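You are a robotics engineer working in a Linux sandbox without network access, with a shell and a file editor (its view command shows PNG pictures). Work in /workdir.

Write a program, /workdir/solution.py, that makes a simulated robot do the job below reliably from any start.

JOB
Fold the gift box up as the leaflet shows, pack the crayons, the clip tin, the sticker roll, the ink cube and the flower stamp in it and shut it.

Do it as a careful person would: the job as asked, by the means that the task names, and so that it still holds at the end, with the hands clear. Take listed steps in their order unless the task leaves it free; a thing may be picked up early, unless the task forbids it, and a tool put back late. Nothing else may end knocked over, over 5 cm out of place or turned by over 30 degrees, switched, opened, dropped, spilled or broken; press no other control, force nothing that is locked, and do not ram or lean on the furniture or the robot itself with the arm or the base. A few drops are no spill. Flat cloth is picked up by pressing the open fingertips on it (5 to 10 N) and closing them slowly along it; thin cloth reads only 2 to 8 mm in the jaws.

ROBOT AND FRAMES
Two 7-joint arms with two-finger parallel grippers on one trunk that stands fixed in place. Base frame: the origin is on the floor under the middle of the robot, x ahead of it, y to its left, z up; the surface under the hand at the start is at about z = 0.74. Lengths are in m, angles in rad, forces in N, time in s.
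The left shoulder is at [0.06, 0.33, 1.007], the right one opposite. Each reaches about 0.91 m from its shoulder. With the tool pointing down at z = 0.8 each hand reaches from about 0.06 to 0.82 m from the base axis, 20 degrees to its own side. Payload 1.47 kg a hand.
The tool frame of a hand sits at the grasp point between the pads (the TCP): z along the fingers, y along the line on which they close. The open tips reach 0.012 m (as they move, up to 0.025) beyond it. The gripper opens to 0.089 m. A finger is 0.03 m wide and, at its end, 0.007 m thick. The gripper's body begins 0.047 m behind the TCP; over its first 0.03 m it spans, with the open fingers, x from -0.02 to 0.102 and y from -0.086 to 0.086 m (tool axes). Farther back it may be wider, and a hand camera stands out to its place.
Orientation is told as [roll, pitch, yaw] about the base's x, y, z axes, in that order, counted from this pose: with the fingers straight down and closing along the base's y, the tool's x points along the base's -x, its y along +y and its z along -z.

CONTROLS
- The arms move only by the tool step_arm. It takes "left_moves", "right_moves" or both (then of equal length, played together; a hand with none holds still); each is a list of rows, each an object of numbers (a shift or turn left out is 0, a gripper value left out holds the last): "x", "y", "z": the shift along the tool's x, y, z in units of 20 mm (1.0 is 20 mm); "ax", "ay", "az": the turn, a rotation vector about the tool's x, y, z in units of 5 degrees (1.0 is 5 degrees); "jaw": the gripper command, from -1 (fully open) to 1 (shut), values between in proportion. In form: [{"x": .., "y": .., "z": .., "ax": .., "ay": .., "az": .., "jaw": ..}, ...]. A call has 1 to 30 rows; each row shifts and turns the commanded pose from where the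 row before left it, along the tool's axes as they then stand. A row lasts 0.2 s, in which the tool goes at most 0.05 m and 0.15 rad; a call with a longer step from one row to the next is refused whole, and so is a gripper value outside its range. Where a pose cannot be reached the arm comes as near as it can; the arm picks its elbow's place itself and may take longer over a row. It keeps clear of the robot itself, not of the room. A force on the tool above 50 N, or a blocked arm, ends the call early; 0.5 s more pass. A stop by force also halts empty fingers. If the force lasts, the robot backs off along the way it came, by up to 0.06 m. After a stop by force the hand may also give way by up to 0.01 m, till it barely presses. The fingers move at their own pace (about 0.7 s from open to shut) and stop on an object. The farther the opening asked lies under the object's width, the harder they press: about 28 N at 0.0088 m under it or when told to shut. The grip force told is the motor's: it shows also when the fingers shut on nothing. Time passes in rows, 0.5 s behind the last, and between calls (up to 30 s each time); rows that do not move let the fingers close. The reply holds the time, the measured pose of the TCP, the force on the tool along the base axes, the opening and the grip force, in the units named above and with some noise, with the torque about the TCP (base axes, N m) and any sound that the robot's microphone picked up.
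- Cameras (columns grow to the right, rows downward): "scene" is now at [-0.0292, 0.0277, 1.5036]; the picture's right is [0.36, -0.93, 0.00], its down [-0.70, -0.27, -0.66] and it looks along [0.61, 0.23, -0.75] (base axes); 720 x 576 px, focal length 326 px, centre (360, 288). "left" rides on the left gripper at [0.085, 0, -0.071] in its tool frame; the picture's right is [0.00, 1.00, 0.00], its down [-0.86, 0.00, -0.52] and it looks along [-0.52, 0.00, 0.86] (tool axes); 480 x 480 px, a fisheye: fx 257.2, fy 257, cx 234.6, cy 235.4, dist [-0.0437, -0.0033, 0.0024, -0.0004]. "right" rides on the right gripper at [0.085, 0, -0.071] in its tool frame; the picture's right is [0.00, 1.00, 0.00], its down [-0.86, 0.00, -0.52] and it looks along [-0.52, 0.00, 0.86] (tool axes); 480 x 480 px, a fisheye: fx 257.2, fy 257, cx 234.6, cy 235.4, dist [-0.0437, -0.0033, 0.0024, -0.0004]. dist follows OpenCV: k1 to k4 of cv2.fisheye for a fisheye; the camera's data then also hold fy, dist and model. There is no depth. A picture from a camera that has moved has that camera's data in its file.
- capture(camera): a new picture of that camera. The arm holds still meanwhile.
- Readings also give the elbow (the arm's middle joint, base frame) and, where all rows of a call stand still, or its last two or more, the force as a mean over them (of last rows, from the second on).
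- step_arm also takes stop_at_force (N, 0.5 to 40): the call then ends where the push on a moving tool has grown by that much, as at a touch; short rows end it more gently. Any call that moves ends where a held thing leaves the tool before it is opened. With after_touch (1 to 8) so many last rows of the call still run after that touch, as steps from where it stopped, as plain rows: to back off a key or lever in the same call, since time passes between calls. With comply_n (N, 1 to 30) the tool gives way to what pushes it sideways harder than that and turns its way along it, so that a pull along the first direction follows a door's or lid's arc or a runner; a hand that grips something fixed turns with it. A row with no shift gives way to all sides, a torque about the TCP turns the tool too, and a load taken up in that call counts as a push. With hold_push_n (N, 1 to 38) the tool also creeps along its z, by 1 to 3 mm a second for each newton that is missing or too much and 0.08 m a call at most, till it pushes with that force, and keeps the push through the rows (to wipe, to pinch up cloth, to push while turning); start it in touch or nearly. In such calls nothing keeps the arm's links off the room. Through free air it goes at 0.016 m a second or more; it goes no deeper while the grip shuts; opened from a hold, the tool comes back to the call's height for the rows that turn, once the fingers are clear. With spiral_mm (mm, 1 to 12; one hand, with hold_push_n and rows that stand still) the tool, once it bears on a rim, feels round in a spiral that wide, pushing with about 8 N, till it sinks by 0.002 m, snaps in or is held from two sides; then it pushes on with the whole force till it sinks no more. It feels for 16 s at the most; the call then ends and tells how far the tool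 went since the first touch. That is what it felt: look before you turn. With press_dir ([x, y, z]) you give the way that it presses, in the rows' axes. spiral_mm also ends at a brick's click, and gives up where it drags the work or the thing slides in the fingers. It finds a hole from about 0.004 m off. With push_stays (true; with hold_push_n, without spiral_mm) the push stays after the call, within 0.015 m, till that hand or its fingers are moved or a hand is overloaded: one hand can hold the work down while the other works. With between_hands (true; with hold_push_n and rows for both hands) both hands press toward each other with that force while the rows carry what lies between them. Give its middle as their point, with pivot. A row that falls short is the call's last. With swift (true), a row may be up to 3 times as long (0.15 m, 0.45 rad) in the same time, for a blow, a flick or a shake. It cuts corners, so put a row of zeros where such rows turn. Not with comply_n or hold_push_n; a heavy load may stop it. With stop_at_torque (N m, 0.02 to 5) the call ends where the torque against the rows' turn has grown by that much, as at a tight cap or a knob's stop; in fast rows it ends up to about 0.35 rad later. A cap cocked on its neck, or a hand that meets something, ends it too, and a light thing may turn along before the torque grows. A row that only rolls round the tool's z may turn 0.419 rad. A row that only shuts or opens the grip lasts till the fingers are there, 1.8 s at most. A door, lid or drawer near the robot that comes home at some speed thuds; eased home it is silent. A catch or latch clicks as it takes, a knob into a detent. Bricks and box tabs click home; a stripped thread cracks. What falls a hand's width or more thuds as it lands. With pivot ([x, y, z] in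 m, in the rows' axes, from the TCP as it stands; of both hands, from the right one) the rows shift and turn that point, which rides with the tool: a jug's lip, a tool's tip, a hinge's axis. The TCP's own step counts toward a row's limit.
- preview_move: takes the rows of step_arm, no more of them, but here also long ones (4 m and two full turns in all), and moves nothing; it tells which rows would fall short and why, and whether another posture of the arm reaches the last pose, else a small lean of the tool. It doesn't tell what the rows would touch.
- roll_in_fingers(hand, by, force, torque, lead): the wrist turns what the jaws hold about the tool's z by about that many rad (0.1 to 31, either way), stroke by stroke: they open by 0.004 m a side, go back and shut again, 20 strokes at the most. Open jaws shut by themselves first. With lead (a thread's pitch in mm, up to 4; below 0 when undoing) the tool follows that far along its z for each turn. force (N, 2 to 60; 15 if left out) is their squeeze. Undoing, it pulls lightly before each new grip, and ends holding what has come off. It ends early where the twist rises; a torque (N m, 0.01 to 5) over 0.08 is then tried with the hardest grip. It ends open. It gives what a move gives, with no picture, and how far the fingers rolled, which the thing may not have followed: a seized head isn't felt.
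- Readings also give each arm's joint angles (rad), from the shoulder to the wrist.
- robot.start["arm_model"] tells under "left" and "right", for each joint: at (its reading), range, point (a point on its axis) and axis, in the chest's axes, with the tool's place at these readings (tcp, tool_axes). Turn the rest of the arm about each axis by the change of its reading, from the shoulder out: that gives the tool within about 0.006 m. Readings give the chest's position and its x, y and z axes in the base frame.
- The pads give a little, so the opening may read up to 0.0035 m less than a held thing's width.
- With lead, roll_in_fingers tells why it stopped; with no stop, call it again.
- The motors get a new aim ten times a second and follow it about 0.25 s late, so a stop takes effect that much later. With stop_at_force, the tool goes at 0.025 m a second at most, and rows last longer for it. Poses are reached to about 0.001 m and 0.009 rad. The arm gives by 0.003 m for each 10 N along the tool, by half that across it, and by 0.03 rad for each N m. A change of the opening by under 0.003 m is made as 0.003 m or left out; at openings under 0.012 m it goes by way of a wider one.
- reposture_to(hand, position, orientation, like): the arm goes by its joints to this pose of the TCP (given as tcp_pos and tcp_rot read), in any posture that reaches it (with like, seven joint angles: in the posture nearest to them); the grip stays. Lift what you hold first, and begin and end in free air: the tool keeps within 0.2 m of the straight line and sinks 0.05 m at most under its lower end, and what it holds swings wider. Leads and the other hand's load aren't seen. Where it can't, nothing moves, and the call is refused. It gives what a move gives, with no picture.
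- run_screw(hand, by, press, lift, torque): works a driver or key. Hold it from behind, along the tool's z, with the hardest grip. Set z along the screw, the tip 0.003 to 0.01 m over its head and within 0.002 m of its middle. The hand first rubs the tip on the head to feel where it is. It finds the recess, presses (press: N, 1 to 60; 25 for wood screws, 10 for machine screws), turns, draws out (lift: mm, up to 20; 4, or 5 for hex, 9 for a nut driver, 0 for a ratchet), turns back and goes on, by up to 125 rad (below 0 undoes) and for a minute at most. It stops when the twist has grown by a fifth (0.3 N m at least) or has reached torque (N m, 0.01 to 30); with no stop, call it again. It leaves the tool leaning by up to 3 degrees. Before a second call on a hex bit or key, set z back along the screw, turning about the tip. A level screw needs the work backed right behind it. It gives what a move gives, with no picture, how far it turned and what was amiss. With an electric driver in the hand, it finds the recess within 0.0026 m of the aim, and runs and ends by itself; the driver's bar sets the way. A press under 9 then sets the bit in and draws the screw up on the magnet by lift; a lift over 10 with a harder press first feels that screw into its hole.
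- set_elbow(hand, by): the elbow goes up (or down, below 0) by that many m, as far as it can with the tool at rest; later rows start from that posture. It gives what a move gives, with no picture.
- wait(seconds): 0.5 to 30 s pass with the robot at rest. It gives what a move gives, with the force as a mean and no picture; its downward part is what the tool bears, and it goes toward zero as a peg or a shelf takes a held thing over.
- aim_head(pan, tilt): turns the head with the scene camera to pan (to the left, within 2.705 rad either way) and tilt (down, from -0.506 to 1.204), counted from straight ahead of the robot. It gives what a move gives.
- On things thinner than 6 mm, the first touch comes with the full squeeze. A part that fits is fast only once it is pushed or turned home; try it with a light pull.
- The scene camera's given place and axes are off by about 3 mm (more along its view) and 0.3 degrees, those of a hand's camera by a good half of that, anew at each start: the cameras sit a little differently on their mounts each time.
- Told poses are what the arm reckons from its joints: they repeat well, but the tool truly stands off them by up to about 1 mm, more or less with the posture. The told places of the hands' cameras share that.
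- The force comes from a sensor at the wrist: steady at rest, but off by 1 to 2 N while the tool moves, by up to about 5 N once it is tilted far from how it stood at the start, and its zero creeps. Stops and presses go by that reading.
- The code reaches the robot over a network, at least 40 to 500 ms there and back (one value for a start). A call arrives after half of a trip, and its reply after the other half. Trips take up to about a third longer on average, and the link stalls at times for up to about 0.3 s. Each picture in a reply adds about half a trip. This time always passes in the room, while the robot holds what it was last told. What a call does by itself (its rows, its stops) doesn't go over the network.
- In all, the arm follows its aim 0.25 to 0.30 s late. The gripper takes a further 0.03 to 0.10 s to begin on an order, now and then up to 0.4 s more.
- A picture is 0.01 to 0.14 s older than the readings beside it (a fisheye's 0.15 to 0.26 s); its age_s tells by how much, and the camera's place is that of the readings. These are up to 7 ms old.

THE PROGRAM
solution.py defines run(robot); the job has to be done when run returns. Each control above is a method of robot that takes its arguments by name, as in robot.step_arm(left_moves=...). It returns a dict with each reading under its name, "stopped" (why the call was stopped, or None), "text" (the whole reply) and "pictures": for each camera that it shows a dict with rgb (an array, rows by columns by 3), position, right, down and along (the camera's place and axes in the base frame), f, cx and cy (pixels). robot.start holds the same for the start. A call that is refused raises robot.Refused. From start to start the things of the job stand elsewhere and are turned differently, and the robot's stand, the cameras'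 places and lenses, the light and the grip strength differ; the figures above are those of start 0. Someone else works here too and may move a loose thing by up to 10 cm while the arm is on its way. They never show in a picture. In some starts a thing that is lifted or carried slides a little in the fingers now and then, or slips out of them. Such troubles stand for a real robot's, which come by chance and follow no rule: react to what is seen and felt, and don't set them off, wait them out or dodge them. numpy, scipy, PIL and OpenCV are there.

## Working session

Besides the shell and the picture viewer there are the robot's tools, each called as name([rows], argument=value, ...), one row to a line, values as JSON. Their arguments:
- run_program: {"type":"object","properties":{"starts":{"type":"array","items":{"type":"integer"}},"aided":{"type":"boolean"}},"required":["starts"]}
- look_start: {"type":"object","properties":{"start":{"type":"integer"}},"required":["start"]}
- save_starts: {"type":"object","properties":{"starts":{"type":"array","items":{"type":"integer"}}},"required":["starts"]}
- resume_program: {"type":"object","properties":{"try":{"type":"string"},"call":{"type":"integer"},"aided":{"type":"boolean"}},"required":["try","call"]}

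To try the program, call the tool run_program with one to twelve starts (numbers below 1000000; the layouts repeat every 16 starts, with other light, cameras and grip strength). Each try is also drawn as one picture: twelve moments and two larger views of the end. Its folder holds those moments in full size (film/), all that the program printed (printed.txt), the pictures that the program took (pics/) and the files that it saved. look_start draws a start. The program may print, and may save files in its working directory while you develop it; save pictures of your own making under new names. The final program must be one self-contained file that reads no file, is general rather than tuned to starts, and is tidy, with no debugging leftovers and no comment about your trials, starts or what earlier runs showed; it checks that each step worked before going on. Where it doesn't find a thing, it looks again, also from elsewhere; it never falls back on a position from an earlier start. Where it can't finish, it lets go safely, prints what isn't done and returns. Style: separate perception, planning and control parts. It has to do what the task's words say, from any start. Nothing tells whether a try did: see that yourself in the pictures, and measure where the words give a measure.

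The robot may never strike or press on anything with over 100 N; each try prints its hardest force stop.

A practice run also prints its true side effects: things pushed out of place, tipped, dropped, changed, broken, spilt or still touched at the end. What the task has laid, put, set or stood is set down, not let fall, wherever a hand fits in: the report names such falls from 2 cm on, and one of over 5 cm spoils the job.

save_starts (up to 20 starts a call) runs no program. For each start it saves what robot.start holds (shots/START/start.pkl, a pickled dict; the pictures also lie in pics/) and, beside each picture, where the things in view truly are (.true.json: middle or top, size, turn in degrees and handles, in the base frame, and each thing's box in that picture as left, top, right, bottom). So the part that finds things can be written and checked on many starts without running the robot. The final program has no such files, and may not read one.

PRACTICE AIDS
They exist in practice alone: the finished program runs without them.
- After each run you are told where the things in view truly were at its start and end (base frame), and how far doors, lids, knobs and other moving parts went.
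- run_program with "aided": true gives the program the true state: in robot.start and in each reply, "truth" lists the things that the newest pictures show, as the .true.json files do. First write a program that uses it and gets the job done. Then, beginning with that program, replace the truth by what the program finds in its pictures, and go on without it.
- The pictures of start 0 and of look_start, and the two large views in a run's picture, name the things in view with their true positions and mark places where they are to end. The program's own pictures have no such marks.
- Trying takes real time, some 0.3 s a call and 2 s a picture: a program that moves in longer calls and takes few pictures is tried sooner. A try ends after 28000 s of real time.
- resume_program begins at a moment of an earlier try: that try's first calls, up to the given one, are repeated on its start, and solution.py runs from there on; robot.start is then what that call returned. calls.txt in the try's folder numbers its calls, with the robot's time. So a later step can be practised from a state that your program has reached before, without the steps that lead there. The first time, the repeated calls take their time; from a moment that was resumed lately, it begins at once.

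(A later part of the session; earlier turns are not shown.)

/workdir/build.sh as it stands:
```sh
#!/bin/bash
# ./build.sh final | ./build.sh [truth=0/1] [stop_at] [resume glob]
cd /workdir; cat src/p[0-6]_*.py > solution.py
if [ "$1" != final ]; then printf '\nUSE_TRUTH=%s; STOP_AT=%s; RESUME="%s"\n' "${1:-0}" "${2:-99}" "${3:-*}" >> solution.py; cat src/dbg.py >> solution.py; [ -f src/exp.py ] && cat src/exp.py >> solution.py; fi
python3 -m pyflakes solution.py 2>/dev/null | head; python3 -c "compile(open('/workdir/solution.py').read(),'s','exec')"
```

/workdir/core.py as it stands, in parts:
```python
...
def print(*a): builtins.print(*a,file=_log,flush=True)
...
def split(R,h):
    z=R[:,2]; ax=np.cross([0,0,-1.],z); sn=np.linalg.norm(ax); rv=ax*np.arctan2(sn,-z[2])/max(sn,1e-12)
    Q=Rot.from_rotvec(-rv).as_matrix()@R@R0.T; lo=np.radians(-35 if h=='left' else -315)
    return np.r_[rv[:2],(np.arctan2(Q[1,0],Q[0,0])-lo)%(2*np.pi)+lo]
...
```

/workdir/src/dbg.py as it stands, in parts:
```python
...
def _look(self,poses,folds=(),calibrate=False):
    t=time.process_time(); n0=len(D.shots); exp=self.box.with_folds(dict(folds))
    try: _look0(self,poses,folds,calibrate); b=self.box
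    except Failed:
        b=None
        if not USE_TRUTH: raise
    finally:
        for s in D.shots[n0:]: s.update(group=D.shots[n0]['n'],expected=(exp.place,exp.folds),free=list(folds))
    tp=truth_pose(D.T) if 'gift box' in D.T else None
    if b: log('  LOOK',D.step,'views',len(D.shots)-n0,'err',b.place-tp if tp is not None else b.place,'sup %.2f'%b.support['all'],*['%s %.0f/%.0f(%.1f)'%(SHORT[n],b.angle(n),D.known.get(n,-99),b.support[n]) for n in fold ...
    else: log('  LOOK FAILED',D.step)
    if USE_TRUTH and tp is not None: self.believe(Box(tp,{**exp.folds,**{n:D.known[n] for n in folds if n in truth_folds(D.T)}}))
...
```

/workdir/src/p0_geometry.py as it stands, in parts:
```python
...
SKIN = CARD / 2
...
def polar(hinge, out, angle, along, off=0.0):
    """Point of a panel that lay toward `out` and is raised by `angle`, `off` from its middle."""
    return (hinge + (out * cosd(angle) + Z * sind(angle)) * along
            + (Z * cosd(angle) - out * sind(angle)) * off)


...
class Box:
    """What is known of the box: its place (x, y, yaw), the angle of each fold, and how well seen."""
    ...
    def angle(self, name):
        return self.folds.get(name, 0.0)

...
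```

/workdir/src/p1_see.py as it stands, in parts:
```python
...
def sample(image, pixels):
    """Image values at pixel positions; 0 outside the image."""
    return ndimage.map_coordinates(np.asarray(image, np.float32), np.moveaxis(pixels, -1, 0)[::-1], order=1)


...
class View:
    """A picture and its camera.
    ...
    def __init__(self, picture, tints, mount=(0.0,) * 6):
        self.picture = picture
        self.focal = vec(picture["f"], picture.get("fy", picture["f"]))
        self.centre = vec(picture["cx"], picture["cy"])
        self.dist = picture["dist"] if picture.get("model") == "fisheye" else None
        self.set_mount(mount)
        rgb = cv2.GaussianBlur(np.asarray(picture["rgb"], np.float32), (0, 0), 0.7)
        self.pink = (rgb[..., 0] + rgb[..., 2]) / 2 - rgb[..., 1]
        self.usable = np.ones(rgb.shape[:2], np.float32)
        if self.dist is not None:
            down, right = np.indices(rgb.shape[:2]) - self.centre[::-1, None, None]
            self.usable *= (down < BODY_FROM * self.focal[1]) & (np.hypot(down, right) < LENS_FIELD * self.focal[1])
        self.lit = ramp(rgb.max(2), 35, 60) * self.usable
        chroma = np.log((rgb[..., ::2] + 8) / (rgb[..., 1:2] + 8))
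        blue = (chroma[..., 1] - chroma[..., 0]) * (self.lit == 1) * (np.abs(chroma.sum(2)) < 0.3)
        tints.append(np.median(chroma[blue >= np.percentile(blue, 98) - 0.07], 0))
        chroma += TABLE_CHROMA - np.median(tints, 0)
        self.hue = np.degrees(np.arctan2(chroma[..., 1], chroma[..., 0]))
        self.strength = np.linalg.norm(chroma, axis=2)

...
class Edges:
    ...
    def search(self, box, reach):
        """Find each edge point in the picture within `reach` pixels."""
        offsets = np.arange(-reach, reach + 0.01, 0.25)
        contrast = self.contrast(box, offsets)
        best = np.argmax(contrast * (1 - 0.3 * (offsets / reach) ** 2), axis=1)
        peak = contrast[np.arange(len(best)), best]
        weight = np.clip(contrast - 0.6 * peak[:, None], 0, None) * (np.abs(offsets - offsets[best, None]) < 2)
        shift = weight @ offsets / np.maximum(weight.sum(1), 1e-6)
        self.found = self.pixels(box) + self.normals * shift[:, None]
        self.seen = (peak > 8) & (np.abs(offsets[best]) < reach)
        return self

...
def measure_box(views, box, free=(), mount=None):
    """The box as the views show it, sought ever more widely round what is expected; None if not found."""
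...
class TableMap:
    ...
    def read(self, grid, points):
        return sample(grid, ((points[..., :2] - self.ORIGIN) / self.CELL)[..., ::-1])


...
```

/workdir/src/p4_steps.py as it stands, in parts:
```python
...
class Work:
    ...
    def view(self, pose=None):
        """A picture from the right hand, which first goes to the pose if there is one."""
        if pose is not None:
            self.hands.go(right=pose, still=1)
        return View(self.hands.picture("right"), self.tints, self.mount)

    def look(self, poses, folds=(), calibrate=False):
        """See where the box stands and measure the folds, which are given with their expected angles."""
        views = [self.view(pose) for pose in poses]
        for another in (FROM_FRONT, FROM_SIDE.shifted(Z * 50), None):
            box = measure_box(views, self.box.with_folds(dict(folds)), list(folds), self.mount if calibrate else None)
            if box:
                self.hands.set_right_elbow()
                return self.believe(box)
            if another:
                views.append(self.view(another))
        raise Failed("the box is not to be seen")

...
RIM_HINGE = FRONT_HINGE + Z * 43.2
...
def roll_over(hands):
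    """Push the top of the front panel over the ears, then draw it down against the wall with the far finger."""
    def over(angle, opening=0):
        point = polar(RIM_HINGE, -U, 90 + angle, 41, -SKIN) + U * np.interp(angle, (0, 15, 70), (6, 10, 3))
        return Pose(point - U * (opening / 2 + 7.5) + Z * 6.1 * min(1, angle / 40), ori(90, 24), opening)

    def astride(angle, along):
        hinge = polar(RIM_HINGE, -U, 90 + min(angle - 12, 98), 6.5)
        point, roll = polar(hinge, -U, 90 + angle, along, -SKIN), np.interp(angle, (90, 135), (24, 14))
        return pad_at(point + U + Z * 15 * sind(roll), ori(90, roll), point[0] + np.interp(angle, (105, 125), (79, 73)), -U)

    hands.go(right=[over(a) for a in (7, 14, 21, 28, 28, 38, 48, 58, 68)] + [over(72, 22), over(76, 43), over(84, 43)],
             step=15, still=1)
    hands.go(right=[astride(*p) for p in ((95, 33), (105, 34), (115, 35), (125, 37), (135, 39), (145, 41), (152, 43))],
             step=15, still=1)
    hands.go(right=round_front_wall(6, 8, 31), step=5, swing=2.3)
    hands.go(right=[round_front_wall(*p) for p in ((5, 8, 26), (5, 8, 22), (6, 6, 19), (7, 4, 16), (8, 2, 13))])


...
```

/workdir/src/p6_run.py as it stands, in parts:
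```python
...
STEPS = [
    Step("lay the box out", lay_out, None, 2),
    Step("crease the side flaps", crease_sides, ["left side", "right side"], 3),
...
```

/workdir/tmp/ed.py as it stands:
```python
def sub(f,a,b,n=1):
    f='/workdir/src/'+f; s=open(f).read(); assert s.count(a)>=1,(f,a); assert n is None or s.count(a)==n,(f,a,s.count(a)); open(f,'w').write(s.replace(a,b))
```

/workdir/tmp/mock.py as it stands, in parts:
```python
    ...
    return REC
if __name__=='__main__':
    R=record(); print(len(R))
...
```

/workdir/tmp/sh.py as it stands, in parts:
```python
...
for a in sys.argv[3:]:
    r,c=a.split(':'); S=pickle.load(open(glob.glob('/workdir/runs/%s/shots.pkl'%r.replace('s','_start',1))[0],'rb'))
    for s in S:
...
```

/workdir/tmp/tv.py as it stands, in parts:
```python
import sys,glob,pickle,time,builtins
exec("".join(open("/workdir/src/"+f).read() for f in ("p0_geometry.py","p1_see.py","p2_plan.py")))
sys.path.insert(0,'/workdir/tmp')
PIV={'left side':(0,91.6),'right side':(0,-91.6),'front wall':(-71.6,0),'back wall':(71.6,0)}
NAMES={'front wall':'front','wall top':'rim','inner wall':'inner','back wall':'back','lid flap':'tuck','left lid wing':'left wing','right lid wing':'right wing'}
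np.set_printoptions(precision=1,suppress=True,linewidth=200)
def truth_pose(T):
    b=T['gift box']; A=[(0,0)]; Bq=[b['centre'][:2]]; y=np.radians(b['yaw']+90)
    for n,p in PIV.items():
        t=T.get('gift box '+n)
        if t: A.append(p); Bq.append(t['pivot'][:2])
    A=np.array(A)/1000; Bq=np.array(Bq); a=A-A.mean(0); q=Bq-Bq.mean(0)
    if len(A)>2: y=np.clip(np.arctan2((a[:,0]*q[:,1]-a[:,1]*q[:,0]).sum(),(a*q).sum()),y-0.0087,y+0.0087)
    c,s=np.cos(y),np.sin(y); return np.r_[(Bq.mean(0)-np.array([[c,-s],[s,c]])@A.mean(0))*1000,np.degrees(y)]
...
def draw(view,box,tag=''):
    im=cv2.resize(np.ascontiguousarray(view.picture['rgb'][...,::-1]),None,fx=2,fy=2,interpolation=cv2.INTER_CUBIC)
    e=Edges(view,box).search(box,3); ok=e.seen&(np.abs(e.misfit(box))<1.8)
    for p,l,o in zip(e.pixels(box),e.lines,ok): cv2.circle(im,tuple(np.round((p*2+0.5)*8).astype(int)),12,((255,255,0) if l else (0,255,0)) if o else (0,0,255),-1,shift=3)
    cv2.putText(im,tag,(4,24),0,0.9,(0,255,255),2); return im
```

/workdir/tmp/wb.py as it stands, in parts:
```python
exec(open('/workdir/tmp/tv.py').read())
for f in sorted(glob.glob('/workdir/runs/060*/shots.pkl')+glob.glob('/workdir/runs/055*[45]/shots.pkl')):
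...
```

```bash
cd /workdir; cut -c1-210 runs/062_start55/log.txt | head -24; sed -E 's/L \[.*\] R/R/' runs/062_start55/joints.txt | head -14; echo; sed -n '/== STEP 5/,/== STEP 6/p' runs/061_start51/log.txt | cut -c1-210 | sed -n 5,22p
```

```text
resume (np.float64(0.20000000000004736), 5)
== STEP 5 fold and latch the front wall from call 99 t=205
#100 move_box<fold_front |l -23.0,81.9,16.2 F -0.0,0.3,0.0 o2.8 | SL=90 eLB=88 eLF=83 eRB=84 eRF=81 box -32,-10 y1 t0
#101 raise_front<fold_front |r 21.9,-114.0,174.7 F 0.2,0.1,0.5 o12.0 | SL=90 SR=81 eLB=88 eLF=83 eRB=84 box 1,0 y0 t0
#102 raise_front<fold_front |r 20.0,-110.0,169.8 F 0.2,0.4,0.3 o0.0 | SL=90 SR=81 eLB=88 eLF=83 eRB=84 box 1,0 y0 t0
#103 reposture<set_right_elbow | SL=90 SR=81 eLB=88 eLF=83 eRB=84 box 1,0 y0 t0
#104 raise_front<fold_front |l 16.2,91.7,29.1 F -0.7,0.4,2.6 o2.8 |r -179.5,6.1,72.1 F 0.1,-0.1,-0.1 o0.0 | B=10 SL=90 eLB=87 eLF=83 eRF=81 box 3,0 y0 t12
#105 raise_front<fold_front |r -158.2,6.8,27.0 F -1.2,-0.1,0.2 o0.0 | B=10 SL=90 eLB=87 eLF=83 eRF=81 box 4,0 y0 t11
#106 raise_front<fold_front |l 11.6,91.5,16.0 F 1.0,0.5,3.0 o3.2 |r -74.7,3.8,84.3 F -1.3,0.1,-0.1 o0.0 | F=91 I=5 SL=90 SR=79 T=6 eLB=87 eLF=90 eRF=91 box 2,0 y1 t0
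#107 roll_over<fold_front |l 11.4,91.6,15.9 F 1.1,-0.5,3.3 o3.2 |r -54.1,1.6,61.1 F 1.0,0.9,5.9 o44.8 | F=91 I=20 SL=90 SR=79 T=46 eLB=87 eLF=94 eRF=98 box 3,0 y1 t0
#108 roll_over<fold_front |l 12.4,92.1,15.9 F 4.1,0.2,1.6 o3.2 |r -58.0,4.9,19.5 F -5.0,0.6,14.5 o36.4 | F=91 I=17 SL=90 SR=83 T=61 eLB=87 eLF=100 eRF=99 box 4,0 y1 t0
#109 roll_over<fold_front |l 12.2,91.7,15.9 F 3.8,-0.7,1.2 o3.2 |r -61.5,4.2,17.7 F -2.5,3.0,8.8 o35.2 | F=91 I=17 SL=90 SR=85 T=70 eLB=87 eLF=98 eRF=99 box 4,0 y1 t0
#110 roll_over<fold_front |l 11.2,91.1,15.8 F 1.8,-1.1,2.2 o3.2 |r -64.0,3.3,17.5 F 0.7,2.1,6.4 o34.0 | F=87 I=16 SL=90 SR=85 T=72 eLB=87 eLF=89 eRF=94 box 3,-1 y1 t0
#111 squeeze_front<latch_front |l 10.8,90.9,15.8 F 0.4,-1.8,2.9 o3.2 |r -65.1,3.0,17.6 F 0.8,2.6,4.7 o34.0 | F=86 I=16 SL=90 SR=85 T=73 eLB=87 eLF=89 eRF=92 box 2,-1 y1 t0
#112 squeeze_front<latch_front |l 10.7,90.9,15.7 F -0.2,-1.9,4.2 o3.2 |r -67.6,1.1,18.7 F 1.1,2.7,2.7 o34.4 | F=85 I=16 SL=90 SR=85 T=74 eLB=87 eLF=89 eRF=92 box 2,-1 y1 t0
#113 squeeze_front<latch_front |l 10.7,91.0,15.7 F 0.5,-2.2,2.4 o3.2 |r -66.6,0.5,18.2 F 0.5,2.3,3.6 o34.4 | F=84 I=15 SL=90 SR=85 T=73 eLB=87 eLF=89 eRF=90 box 2,-1 y1 t0
#114 squeeze_front<latch_front |l 10.7,91.0,15.7 F -0.4,-1.9,3.4 o3.2 |r -66.9,0.7,16.8 F 1.0,0.7,5.5 o34.4 | F=86 I=16 SL=90 SR=86 T=76 eLB=87 eLF=89 eRF=93 box 2,-1 y1 t0
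#115 squeeze_front<latch_front |r -67.7,0.4,19.7 F -0.5,0.7,3.1 o34.4 | F=85 I=14 SL=90 SR=85 T=73 eLB=87 eLF=89 eRF=91 box 2,0 y0 t0
== TROUBLE fold and latch the front wall Failed('the right hand has not got hold of the doubled front wall')
#116 let_go<withdraw |l 10.9,91.7,75.9 F -0.1,0.5,0.1 o14.8 |r -67.4,0.4,19.8 F -0.5,0.3,3.5 o34.4 | F=85 I=14 SL=86 SR=85 T=72 eLB=87 eLF=89 eRB=84 eRF=91 box 2,-0 y-0 t0
#117 let_go<withdraw |r -66.8,-13.7,77.9 F 0.3,0.4,0.4 o46.4 | F=56 I=7 SL=83 SR=81 T=43 eLB=87 eLF=83 eRF=81 box 47,-6 y3 t0
#118 withdraw<<module> |r 0.4,-150.0,200.2 F 0.2,0.2,0.1 o76.8 | F=52 I=7 SL=83 SR=81 T=42 eLB=87 eLF=83 eRF=81 box 51,-6 y3 t0
#119 withdraw<<module> |r 0.3,-149.9,199.5 F 0.4,0.2,-0.1 o88.8 | F=52 I=7 SL=83 SR=81 T=42 eLB=87 eLF=83 eRF=81 box 51,-6 y3 t0
#120 reposture<withdraw | F=52 I=7 SL=83 SR=81 T=42 eLB=87 eLF=83 eRF=81 box 51,-6 y3 t0
#100 move_box<fold_front R [-1.04, 0.4, 1.57, 2.13, -0.13, 0.84, -2.56] e[0.16, -0.4, 1.28]
#101 raise_front<fold_front R [-0.18, 0.18, 0.8, 1.97, -0.11, 1.01, 1.57] e[0.16, -0.31, 1.29]
#102 raise_front<fold_front R [-0.12, 0.22, 0.76, 1.94, -0.17, 1.05, 2.3] e[0.16, -0.3, 1.28]
#103 reposture<set_right_elbow R [1.15, 0.19, -0.59, 1.94, 0.12, 1.04, 2.09] e[0.13, -0.25, 1.29]
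#104 raise_front<fold_front R [2.31, 0.22, -0.93, 2.71, 0.79, -0.29, 2.08] e[0.03, -0.23, 1.29]
#105 raise_front<fold_front R [1.76, 0.35, -0.54, 2.71, 0.32, -0.44, 2.44] e[0.06, -0.18, 1.27]
#106 raise_front<fold_front R [-0.2, 0.31, 1.02, 2.35, 0.13, 0.33, 2.21] e[0.18, -0.31, 1.28]
#107 roll_over<fold_front R [-0.12, 0.4, 0.89, 2.31, 0.02, 0.28, 2.24] e[0.21, -0.31, 1.26]
#108 roll_over<fold_front R [0.22, 0.46, 0.59, 2.2, -0.18, 0.38, 2.46] e[0.22, -0.26, 1.25]
#109 roll_over<fold_front R [0.13, 0.52, 0.66, 2.11, -0.08, 0.53, 2.37] e[0.24, -0.27, 1.24]
#110 roll_over<fold_front R [0.2, 0.46, 0.61, 2.2, -0.14, 0.41, 2.43] e[0.22, -0.27, 1.25]
#111 squeeze_front<latch_front R [0.22, 0.45, 0.59, 2.22, -0.16, 0.38, 2.45] e[0.22, -0.26, 1.25]
#112 squeeze_front<latch_front R [0.19, 0.46, 0.62, 2.2, -0.12, 0.43, 2.43] e[0.22, -0.27, 1.25]
#113 squeeze_front<latch_front R [0.24, 0.42, 0.57, 2.25, -0.18, 0.35, 2.47] e[0.21, -0.26, 1.26]

#102 raise_front<fold_front |l 14.6,90.5,29.0 F 0.2,0.9,1.8 o2.8 |r -180.9,6.7,72.4 F 0.0,-0.1,0.1 o0.0 | B=11 SL=90 eLB=88 eLF=83 eRF=82 box 2,-1 y-0 t12
#103 raise_front<fold_front |r -159.0,6.1,27.5 F -1.7,-0.2,0.1 o0.0 | B=11 F=2 SL=90 eLB=88 eLF=83 eRF=82 box 3,-1 y-0 t12
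#104 raise_front<fold_front |l 10.5,90.8,16.1 F 0.2,0.7,5.4 o3.2 |r -74.9,3.5,84.5 F -1.2,0.3,0.2 o0.0 | F=91 I=5 SL=90 SR=80 T=6 eLB=88 eLF=90 eRF=91 box 2,-1 y1 t0
#105 roll_over<fold_front |l 10.6,90.5,16.1 F 0.1,0.3,7.6 o3.2 |r -53.8,-0.2,61.4 F 0.6,0.0,4.8 o43.0 | F=91 I=13 SL=90 SR=83 T=62 eLB=88 eLF=92 eRF=99 box 2,-1 y1 t0
#106 roll_over<fold_front |r -57.6,1.7,19.5 F 1.0,-1.4,-0.4 o30.8 | F=89 I=48 SL=90 SR=90 T=96 eLB=88 eLF=90 eRF=90 box 1,0 y0 t1
    !! stopped in row 8 (right hand): the held thing left the tool; the commanded pose is now the measured one
#107 roll_over<fold_front |l 10.9,91.6,16.2 F -2.6,2.7,8.7 o3.2 |r -57.5,2.8,16.2 F 1.9,0.4,3.9 o29.7 | F=89 I=50 SL=90 SR=90 T=97 eLB=88 eLF=90 eRF=90 box 1,0 y0 t0
#108 roll_over<fold_front |l 10.9,91.3,16.2 F -2.9,2.0,8.6 o3.2 |r -61.2,2.1,15.2 F 2.8,1.7,2.4 o30.1 | F=89 I=57 SL=90 SR=90 T=98 eLB=88 eLF=90 eRF=90 box 1,0 y0 t0
#109 roll_over<fold_front |l 10.7,90.9,16.2 F -3.4,1.9,7.7 o3.2 |r -65.6,1.5,15.6 F 3.4,1.0,2.1 o16.4 | F=89 I=96 SL=90 SR=88 T=74 eLB=88 eLF=90 eRF=90 box 1,-0 y-0 t0
#110 squeeze_front<latch_front |l 11.2,91.0,16.2 F -2.4,1.1,8.7 o3.2 |r -67.4,1.5,16.4 F 4.6,3.4,0.4 o9.1 | F=90 I=111 SL=90 SR=88 T=69 eLB=88 eLF=90 eRF=90 box 1,-0 y-0 t0
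#111 bear<squeeze_front |l 11.0,90.6,16.1 F -2.4,1.2,7.0 o3.2 |r -67.7,1.2,16.3 F 3.1,1.7,9.8 o9.1 | F=90 I=110 SL=90 SR=88 T=70 eLB=88 eLF=90 eRF=90 box 1,-1 y0 t0
#112 latch_front<fold_front |l -66.2,71.7,78.1 F 0.0,0.6,-0.1 o0.0 |r -68.7,1.2,16.1 F 1.9,0.1,8.6 o9.1 | F=90 I=110 SL=90 SR=88 T=70 eLB=88 eLF=90 eRB=85 eRF=90 box -0,-1 y-0 t0
#113 press<latch_front |l -65.6,57.8,49.7 F -0.2,1.1,2.1 o0.0 |r -69.0,1.2,16.0 F 1.7,0.5,8.4 o9.1 | F=90 I=109 SL=90 SR=88 T=71 eLB=88 eLF=90 eRB=85 eRF=90 box -0,-1 y-0 t0
#114 press<latch_front |l -65.6,57.9,48.2 F -0.7,-0.4,13.7 o0.0 |r -69.0,1.2,15.9 F 2.2,1.7,8.5 o9.1 | F=90 I=108 SL=90 SR=88 T=72 eLB=88 eLF=90 eRB=85 eRF=90 box -0,-1 y-0 t0
#115 latch_front<fold_front |l -66.2,58.0,47.4 F -1.0,-0.1,10.5 o0.0 |r -68.1,1.2,15.1 F 0.5,0.3,0.1 o14.3 | F=89 I=94 SL=89 SR=89 T=84 eLB=88 eLF=90 eRB=85 eRF=90 box -0,-1 y-1 t0
    !! heard: click, click
    drift right [-1.1  1.2  1.5]
#116 bear<latch_front |l -66.1,58.1,47.1 F -0.8,-1.0,17.0 o0.0 | F=90 I=94 SL=89 SR=89 T=85 eLB=88 eLF=90 eRB=85 eRF=90 box -0,-1 y-1 t0
```

```bash
cd /workdir; ls runs/062_start55/film; grep -h -m1 "roll_over" runs/06[01]*/log.txt runs/055*/log.txt | cut -c1-210 | sed 's/roll_over<fold_front//'
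```

```text
00_0s.png
01_21s.png
02_43s.png
03_53s.png
04_73s.png
05_91s.png
06_112s.png
07_133s.png
08_162s.png
09_185s.png
10_227s.png
11_263s.png
#105  |l 11.2,91.5,16.0 F -0.4,-0.5,8.5 o3.1 |r -51.9,0.4,61.5 F 0.5,0.6,4.0 o42.9 | F=90 I=14 SL=90 SR=84 T=66 eLB=88 eLF=90 eRF=99 box 0,-0 y0 t0
#105  |l 12.4,91.1,16.3 F 2.5,-0.4,6.4 o3.2 |r -54.4,0.3,60.6 F 0.2,0.8,5.4 o44.0 | F=91 I=13 SL=90 SR=83 T=62 eLB=88 eLF=92 eRF=99 box 3,-1 y1 t0
#105  |l 10.7,92.0,15.9 F 2.2,-0.3,2.2 o3.2 |r -55.1,0.2,59.8 F -0.4,0.7,4.5 o42.8 | F=91 I=13 SL=90 SR=84 T=66 eLB=89 eLF=96 eRF=99 box 3,-0 y1 t0
#105  |l 11.9,89.6,16.2 F 1.3,-0.6,5.0 o3.2 |r -55.0,0.6,59.8 F 0.0,-1.2,5.6 o43.2 | F=91 I=13 SL=90 SR=84 T=66 eLB=90 eLF=94 eRF=99 box 2,-2 y1 t0
#105  |l 11.8,91.4,16.4 F 2.3,0.1,3.7 o3.2 |r -53.3,-0.2,59.2 F 0.1,-0.5,4.3 o43.2 | F=91 I=13 SL=90 SR=84 T=68 eLB=90 eLF=90 eRF=99 box 3,-0 y0 t0
#104  |l 11.7,93.0,15.9 F 2.1,-0.3,7.5 o3.2 |r -53.8,1.6,61.8 F 1.0,0.7,6.1 o44.3 | F=91 I=18 SL=90 SR=80 T=50 eLB=88 eLF=93 eRF=98 box 3,1 y1 t0
#107  |l 11.0,91.8,15.6 F 1.7,-0.8,5.2 o3.1 |r -52.0,0.8,61.8 F 0.4,0.6,5.1 o44.3 | F=91 I=18 SL=90 SR=81 T=53 eLB=88 eLF=97 eRF=98 box 1,-0 y1 t0
#105  |l 10.6,90.5,16.1 F 0.1,0.3,7.6 o3.2 |r -53.8,-0.2,61.4 F 0.6,0.0,4.8 o43.0 | F=91 I=13 SL=90 SR=83 T=62 eLB=88 eLF=92 eRF=99 box 2,-1 y1 t0
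#106  |l 10.9,91.7,16.1 F 2.9,0.1,3.8 o3.2 |r -52.6,0.1,61.0 F 0.6,-0.5,6.6 o43.2 | F=91 I=13 SL=90 SR=84 T=64 eLB=87 eLF=96 eRF=99 box 1,-0 y1 t0
#106  |l 11.1,92.0,15.9 F 0.2,-0.1,8.7 o3.1 |r -52.0,0.8,60.5 F 0.4,0.9,4.3 o40.0 | F=91 I=13 SL=90 SR=84 T=66 eLB=88 eLF=96 eRF=99 box 1,0 y1 t0
#105  |l 11.8,92.0,16.0 F 3.0,-0.4,4.3 o3.2 |r -53.8,0.7,60.9 F 1.9,0.1,4.8 o40.3 | F=91 I=16 SL=90 SR=82 T=59 eLB=89 eLF=96 eRF=99 box 1,0 y1 t0
#104  |l 11.9,91.5,16.1 F 0.9,-0.1,9.5 o3.2 |r -53.8,1.6,60.8 F -0.8,0.8,3.9 o40.5 | F=91 I=16 SL=90 SR=83 T=62 eLB=88 eLF=99 eRF=99 box 2,-0 y1 t0
#105  |r -52.7,0.4,60.9 F 0.0,0.9,4.6 o40.3 | F=91 I=13 SL=90 SR=83 T=62 eLB=89 eLF=95 eRF=99 box 3,-2 y0 t0
```

View /workdir/runs/062_start55/film.png

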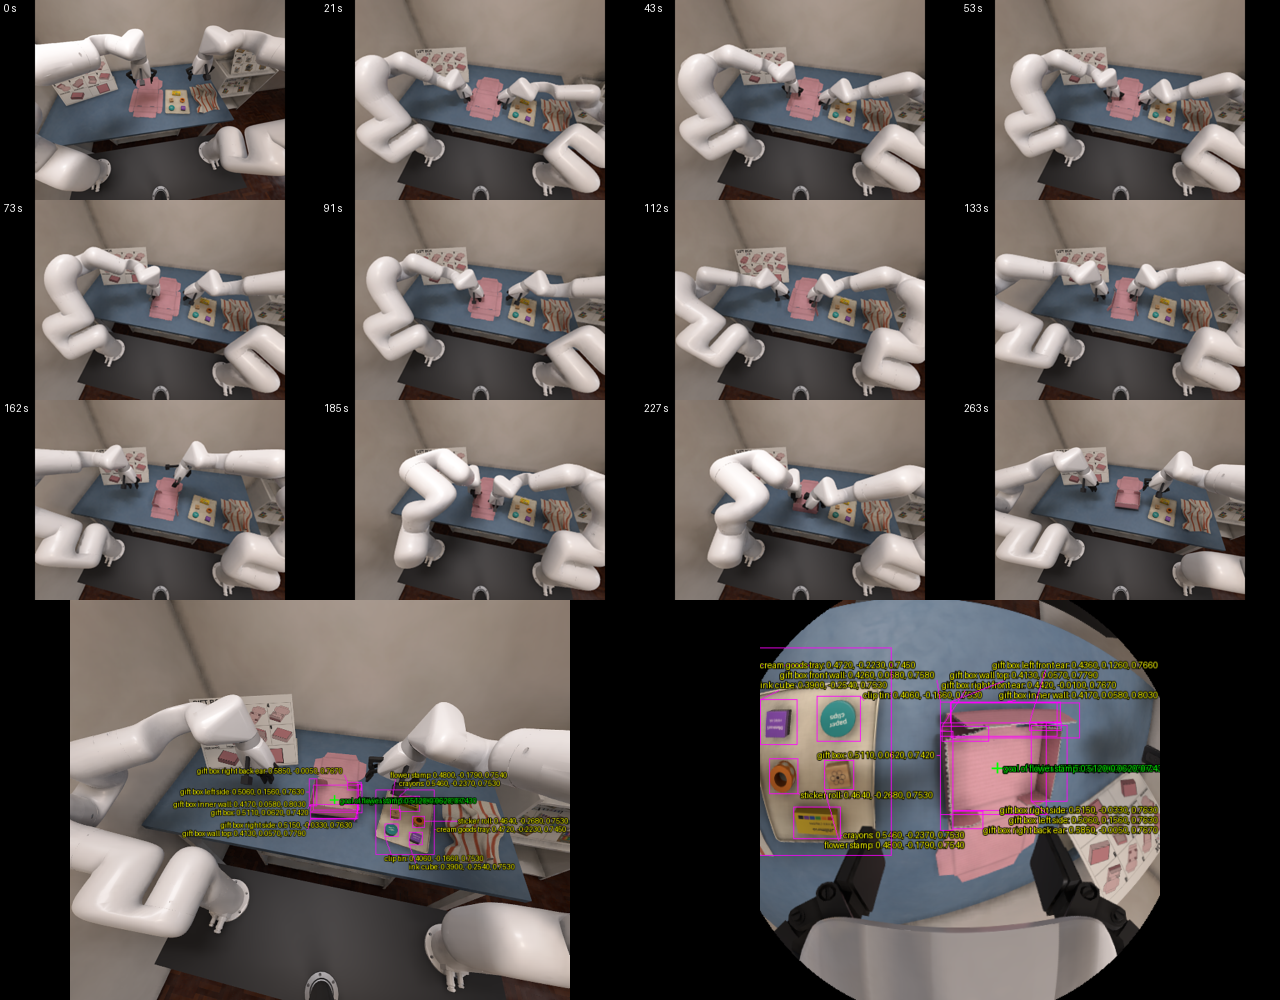

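```bash
cd /workdir; cat > tmp/e.py <<'E'
exec(open('/workdir/tmp/ed.py').read())
f='p4_steps.py'
sub(f,'''        point = polar(RIM_HINGE, -U, 90 + angle, 41, -SKIN) + U * np.interp(angle, (0, 15, 70), (6, 10, 3))
''','''        point = (polar(RIM_HINGE, -U, 90 + angle, np.interp(angle, (14, 48), (41, 33)), -SKIN)
                 + U * np.interp(angle, (0, 15, 70), (6, 10, 3)))
''')
sub(f,'[over(72, 22), over(76, 43), over(84, 43)]','[over(72, 18), over(76, 35), over(84, 35)]')
sub(f,'((95, 33), (105, 34), (115, 35), (125, 37), (135, 39), (145, 41), (152, 43))','((95, 26), (105, 28), (115, 31), (125, 35), (135, 38), (145, 41), (152, 43))')
E
python3 tmp/e.py; ./build.sh 0 99 '061*'
```

```text
(no output)
```

resume_program(try="061_start55", call=99, aided=true)

```text
start 55: the program ran to its end; ended at 517 s after 156 calls; force stops 0; side effects: none; picture: runs/063_start55/film.png
truly, at the start (base frame, m): gift box middle [0.525, 0.02, 0.741], turned -102.0 degrees; crayons middle [0.546, -0.237, 0.753], turned -104.0 degrees; gift box inside top [0.526, 0.02, 0.743], turned -102.0 degrees; clip tin middle [0.406, -0.166, 0.753], turned -90.0 degrees; sticker roll middle [0.464, -0.268, 0.753], turned -100.0 degrees; ink cube middle [0.39, -0.254, 0.753], turned -106.0 degrees; flower stamp middle [0.48, -0.179, 0.754], turned -92.0 degrees; gift box front wall middle [0.433, 0.04, 0.741], turned to -0.0 degrees (shut 90.0, open 0.0); gift box wall top middle [0.409, 0.045, 0.741], turned to -0.0 degrees (shut 90.0, open 0.0); cream goods tray middle [0.472, -0.223, 0.745], turned -100.0 degrees; gift box inner wall middle [0.385, 0.05, 0.741], turned to 0.0 degrees (shut 90.0, open 0.0); gift box right front ear middle [0.408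, -0.071, 0.741], turned to -0.0 degrees (shut 90.0, open 0.0); gift box right side middle [0.501, -0.09, 0.741], turned to 0.0 degrees (shut 90.0, open 0.0); rag middle [0.477, -0.467, 0.75], its own corners [[0.336, -0.367, 0.741], [0.338, -0.54, 0.744], [0.623, -0.589, 0.741], [0.612, -0.375, 0.741]], 58% lying open; gift box left front ear middle [0.454, 0.151, 0.741], turned to -0.0 degrees (shut 90.0, open 0.0); gift box left side middle [0.548, 0.131, 0.741], turned to 0.0 degrees (shut 90.0, open 0.0)
truly, at the end (base frame, m): gift box middle [0.413, 0.087, 0.741], turned -89.0 degrees; gift box inside top [0.415, 0.087, 0.743], turned -89.0 degrees; clip tin middle [0.436, 0.113, 0.752], turned -179.0 degrees; gift box right lid wing middle [0.42, 0.0, 0.766], turned to 92.3 degrees (shut 90.0, open 0.0); gift box right side middle [0.415, -0.005, 0.763], turned to 89.6 degrees (shut 90.0, open 0.0); gift box right back ear middle [0.483, 0.021, 0.763], turned to 89.6 degrees (shut 90.0, open 0.0); gift box right front ear middle [0.346, 0.021, 0.763], turned to 89.5 degrees (shut 90.0, open 0.0); gift box lid middle [0.42, 0.087, 0.782], turned to 95.1 degrees (shut 90.0, open 0.0); gift box wall top middle [0.344, 0.085, 0.785], turned to 83.9 degrees (shut 90.0, open 0.0); gift box inner wall middle [0.348, 0.085, 0.764], turned to 95.1 degrees (shut 90.0, open 0.0); gift box lid flap middle [0.353, 0.085, 0.762], turned to 84.5 degrees (shut 90.0, open 0.0); gift box front wall middle [0.341, 0.085, 0.763], turned to 89.3 degrees (shut 90.0, open 0.0); gift box back wall middle [0.486, 0.088, 0.763], turned to 87.2 degrees (shut 90.0, open 0.0); gift box left lid wing middle [0.416, 0.173, 0.766], turned to 90.5 degrees (shut 90.0, open 0.0); gift box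 left side middle [0.411, 0.178, 0.763], turned to 89.6 degrees (shut 90.0, open 0.0); cream goods tray middle [0.472, -0.223, 0.745], turned -100.0 degrees
truly, parts that move: gift box front wall turns from 90 (shut) to 0 (open) degrees: -0 at the start, -0 to 90.7 on the way, 89.3 at the end; gift box wall top turns from 90 (shut) to 0 (open) degrees: -0 at the start, -0 to 97.7 on the way, 83.9 at the end; gift box inner wall turns from 90 (shut) to 0 (open) degrees: 0 at the start, 0 to 110.1 on the way, 95.1 at the end; gift box right front ear turns from 90 (shut) to 0 (open) degrees: -0 at the start, -0 to 98.5 on the way, 89.5 at the end; gift box right side turns from 90 (shut) to 0 (open) degrees: 0 at the start, 0 to 90.5 on the way, 89.6 at the end; gift box left front ear turns from 90 (shut) to 0 (open) degrees: -0 at the start, -0 to 93.1 on the way, 89.5 at the end; gift box left side turns from 90 (shut) to 0 (open) degrees: 0 at the start, 0 to 90 on the way, 89.6 at the end; gift box left back ear turns from 90 (shut) to 0 (open) degrees: 87.5 at the start, 87.1 to 90 on the way, 89.6 at the end
The box is folded, packed and shut.
```

```bash
cd /workdir; grep "roll_over" runs/063_start55/log.txt | cut -c1-210; cat > tmp/ev.py <<'E'
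# evaluate measure_box on the recorded looks:  ev.py glob [filter]
exec(open('/workdir/tmp/tv.py').read())
import os
if os.path.exists('/workdir/tmp/patch.py'): exec(open('/workdir/tmp/patch.py').read())
SH={'left side':'SL','right side':'SR','front':'F','rim':'T','inner':'I','back':'B','lid':'Lid','left front ear':'eLF','right front ear':'eRF','left back ear':'eLB','right back ear':'eRB','left wing':'wL','right wing':'wR','tuck':'Tk'}
def groups(pattern):
    for f in sorted(sum((glob.glob('/workdir/runs/%s/shots.pkl'%p) for p in pattern.split(',')),[])):
        S=pickle.load(open(f,'rb')); tints=[]
        for s in S:
            if s['pic'].get('model')=='fisheye':
                if 'group' not in s: View(s['pic'],tints)
                else: s['view']=View(s['pic'],tints,s['mount'])
        for g in sorted({s['group'] for s in S if 'group' in s}):
            L=[s for s in S if s.get('group')==g]
            if L[0]['step']!='lay the box out' and 'gift box' in L[-1]['T']: yield f.split('/')[-2].replace('_start','s'),L
if __name__=='__main__':
    rows={}
    for name,L in groups(sys.argv[1]):
        s=L[-1]
        if len(sys.argv)>2 and not re.search(sys.argv[2],s['step']): continue
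        t=time.time(); b=measure_box([x['view'] for x in L[:2]],Box(*s['expected']),s['free']); t=time.time()-t
        if b is None: print(name,s['step'][:22],'NONE'); rows.setdefault(s['step'],[]).append((0,99,99,t)); continue
        e=b.place-truth_pose(s['T']); d={n:b.angle(n)-s['known'][n] for n in s['free']}
        m=max([abs(x) for x in d.values()]+[0])
        rows.setdefault(s['step'],[]).append((b.support['all'],np.hypot(*e[:2]),m,t))
        if b.support['all']<0.72 or m>4.5 or np.hypot(*e[:2])>3: print(name,s['step'][:22],'sup %.2f'%b.support['all'],e,*['%s %+.0f(%.1f)'%(SH[n],d[n],b.support[n]) for n in d])
    for k,v in rows.items():
        v=np.array(v); print('%-32s n%d sup min %.2f med %.2f  pos max %.1f med %.1f  ang max %.1f med %.1f  t %.1f'%(k,len(v),v[:,0].min(),np.median(v[:,0]),v[:,1].max(),np.median(v[:,1]),v[:,2].max(),np.median(v[:,2]),v[:,3].mean()))
E
python3 tmp/ev.py '055*[45],060*,061*,063*'
```

```text
#107 roll_over<fold_front |l 12.0,91.7,16.0 F 2.1,-0.2,6.1 o3.2 |r -57.9,1.5,60.2 F 0.7,0.1,6.1 o35.2 | F=91 I=20 SL=90 SR=82 T=57 eLB=87 eLF=93 eRF=98 box 3,0 y1 t0
#108 roll_over<fold_front |l 11.8,91.9,16.0 F 2.4,-0.5,2.7 o3.2 |r -55.5,1.8,14.3 F -1.0,0.8,5.5 o30.0 | F=90 I=50 SL=90 SR=90 T=97 eLB=87 eLF=90 eRF=92 box 3,0 y1 t0
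#109 roll_over<fold_front |l 10.7,91.4,15.8 F -0.1,-1.0,5.7 o3.2 |r -60.2,0.7,13.1 F 0.4,2.7,1.6 o30.4 | F=91 I=56 SL=90 SR=90 T=98 eLB=87 eLF=90 eRF=91 box 1,-0 y0 t0
#110 roll_over<fold_front |l 10.4,91.4,15.8 F -1.5,-0.4,7.5 o2.8 |r -64.8,1.4,13.3 F 2.8,2.8,0.8 o16.8 | F=90 I=95 SL=90 SR=88 T=74 eLB=87 eLF=90 eRF=90 box 0,-0 y0 t0
055s5 fold back wall, wings  sup 0.72 [ 1.5 -0.9  0.2] B +3(1.0) Tk +2(1.0) wL +2(1.0) wR -1(0.7)
055s5 shut the lid NONE
060s8 fold the side walls up sup 0.89 [0.6 1.1 0.2] SL +2(0.9) SR +1(0.5) eLF -1(1.0) eLB -0(1.0) eRF -11(0.0) eRB +0(0.5)
060s8 fold back wall, wings  NONE
060s8 pack the crayons sup 0.71 [0.2 0.8 0.2]
060s8 pack the crayons sup 0.72 [0.7 0.9 0.2]
060s8 pack the crayons sup 0.70 [0.2 0.9 0.2]
060s8 pack the crayons sup 0.72 [0.1 1.  0.1]
061s15 fold the right ears in sup 0.69 [-0.2 -1.8  0.1]
061s15 fold back wall, wings  sup 0.68 [-0.1 -0.8  0.2] B +2(0.9) Tk +3(1.0) wL +3(1.0) wR -0(0.6)
061s15 shut the lid NONE
063s55 shut the lid sup 0.74 [ 0.4  0.7 -0.1] B -1(0.9) Lid +11(1.0)
crease the side flaps            n13 sup min 0.93 med 0.98  pos max 1.6 med 0.9  ang max 3.0 med 1.3  t 0.5
fold the side walls up           n13 sup min 0.88 med 0.93  pos max 1.7 med 1.0  ang max 11.0 med 1.2  t 1.4
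fold the left ears in            n13 sup min 0.86 med 0.91  pos max 1.7 med 1.1  ang max 2.0 med 1.1  t 0.5
fold the right ears in           n26 sup min 0.69 med 0.88  pos max 2.2 med 1.0  ang max 2.5 med 0.5  t 0.8
fold and latch the front wall    n12 sup min 0.73 med 0.91  pos max 1.6 med 1.0  ang max 2.4 med 1.8  t 0.4
fold back wall, wings and tuck   n12 sup min 0.00 med 0.81  pos max 99.0 med 1.1  ang max 99.0 med 3.0  t 0.6
shut the lid                     n11 sup min 0.00 med 0.76  pos max 99.0 med 1.2  ang max 99.0 med 1.5  t 0.7
pack the crayons                 n4 sup min 0.70 med 0.71  pos max 1.1 med 0.9  ang max 0.0 med 0.0  t 0.4
```

```bash
cd /workdir; cat > tmp/ev2.py <<'E'
__name__='x'; exec(open('/workdir/tmp/ev.py').read())
ims=[]
for a in sys.argv[1:]:
    r,step=a.split(':')
    for name,L in groups(r.replace('s','_start',1)):
        s=L[-1]
        if re.search(step,s['step']):
            b=Box(truth_pose(s['T']),{**s['expected'][1],**{n:s['known'][n] for n in s['free']}})
            for x in L[:2]: ims.append(cv2.resize(draw(x['view'],b,name)[:760],None,fx=0.7,fy=0.7,interpolation=cv2.INTER_AREA))
cv2.imwrite('/workdir/tmp/s.png',np.vstack([np.hstack(ims[i:i+2]) for i in range(0,len(ims),2)]))
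E
python3 tmp/ev2.py 060s8:back 061s15:shut 055s5:shut
```

```text
(no output)
```

View /workdir/tmp/s.png

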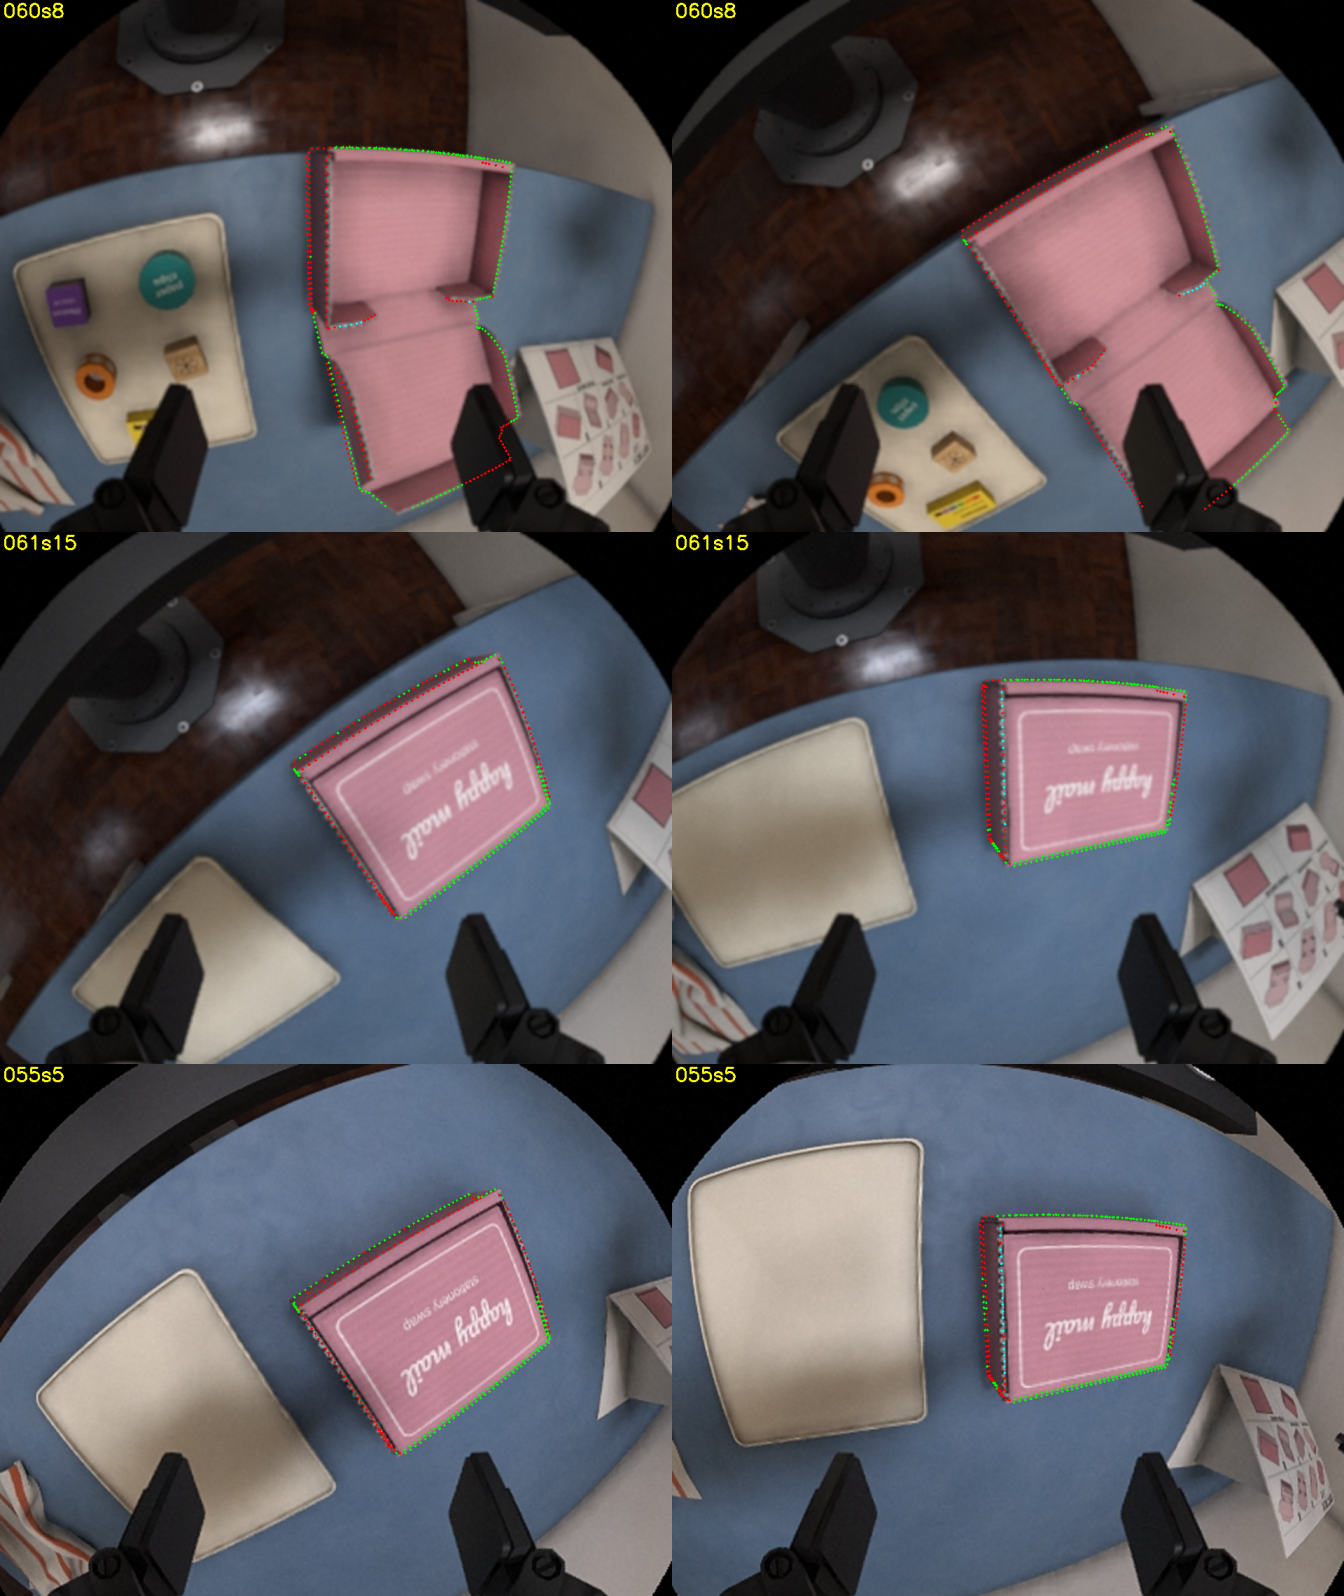

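```bash
cd /workdir; cat > tmp/e.py <<'E'
exec(open('/workdir/tmp/ed.py').read())
f='p1_see.py'
sub(f,'''        self.usable = np.ones(rgb.shape[:2], np.float32)
''','''        self.faintest = np.clip(cv2.GaussianBlur(rgb[..., 1], (0, 0), 2) * FK, FLO, 8)
        self.usable = np.ones(rgb.shape[:2], np.float32)
''')
sub(f,'''        self.seen = (peak > 8) & (np.abs(offsets[best]) < reach)''','''        self.seen = (peak > sample(self.view.faintest, self.found) + 1e-6) & (np.abs(offsets[best]) < reach)''')
E
python3 tmp/e.py; for p in "0.08 3.5" "0.06 2.5"; do set -- $p; echo "FK=$1;FLO=$2" > tmp/patch.py; python3 tmp/ev.py '055*[45],060*,061*,063*'; done
```

```text
055s5 shut the lid sup 0.73 [ 0.6 -0.7  0.3] B -0(0.9) Lid +13(1.0)
060s8 fold the side walls up sup 0.93 [0.6 0.9 0.3] SL +1(0.9) SR +1(0.5) eLF -1(1.0) eLB -0(1.0) eRF -11(0.0) eRB +1(0.9)
061s15 shut the lid sup 0.67 [ 0.3 -0.5  0.8] B +0(0.9) Lid +12(1.0)
063s55 shut the lid sup 0.74 [ 0.4  0.7 -0.1] B -1(0.9) Lid +10(1.0)
crease the side flaps            n13 sup min 0.93 med 0.98  pos max 1.6 med 0.9  ang max 3.1 med 1.3  t 0.5
fold the side walls up           n13 sup min 0.89 med 0.93  pos max 1.8 med 1.0  ang max 11.0 med 1.3  t 1.5
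fold the left ears in            n13 sup min 0.87 med 0.93  pos max 1.7 med 1.1  ang max 1.9 med 1.0  t 0.5
fold the right ears in           n26 sup min 0.79 med 0.91  pos max 2.4 med 1.0  ang max 2.6 med 0.6  t 0.8
fold and latch the front wall    n12 sup min 0.82 med 0.93  pos max 1.4 med 1.1  ang max 2.4 med 1.9  t 0.5
fold back wall, wings and tuck   n12 sup min 0.75 med 0.82  pos max 1.8 med 1.1  ang max 3.9 med 2.7  t 0.6
shut the lid                     n11 sup min 0.67 med 0.78  pos max 1.7 med 0.9  ang max 13.0 med 1.5  t 0.5
pack the crayons                 n4 sup min 0.83 med 0.84  pos max 1.3 med 1.3  ang max 0.0 med 0.0  t 0.5
055s5 shut the lid sup 0.74 [ 0.6 -0.7  0.3] B -0(0.9) Lid +13(1.0)
060s8 fold the side walls up sup 0.94 [0.6 0.9 0.3] SL +1(0.9) SR +1(0.6) eLF -1(1.0) eLB -0(1.0) eRF -11(0.0) eRB +0(0.9)
061s15 shut the lid NONE
063s55 shut the lid sup 0.75 [ 0.4  0.6 -0.1] B -1(0.9) Lid +10(1.0)
crease the side flaps            n13 sup min 0.93 med 0.98  pos max 1.6 med 0.9  ang max 3.1 med 1.3  t 0.5
fold the side walls up           n13 sup min 0.91 med 0.96  pos max 1.8 med 1.0  ang max 11.0 med 1.3  t 1.1
fold the left ears in            n13 sup min 0.91 med 0.96  pos max 1.7 med 1.1  ang max 2.0 med 1.0  t 0.5
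fold the right ears in           n26 sup min 0.86 med 0.95  pos max 2.6 med 0.9  ang max 2.8 med 0.6  t 0.5
fold and latch the front wall    n12 sup min 0.88 med 0.94  pos max 1.5 med 1.1  ang max 2.4 med 1.9  t 0.5
fold back wall, wings and tuck   n12 sup min 0.81 med 0.84  pos max 2.0 med 1.1  ang max 4.0 med 2.7  t 0.6
shut the lid                     n11 sup min 0.00 med 0.78  pos max 99.0 med 1.2  ang max 99.0 med 1.6  t 0.6
pack the crayons                 n4 sup min 0.88 med 0.88  pos max 1.3 med 1.3  ang max 0.0 med 0.0  t 0.5
```

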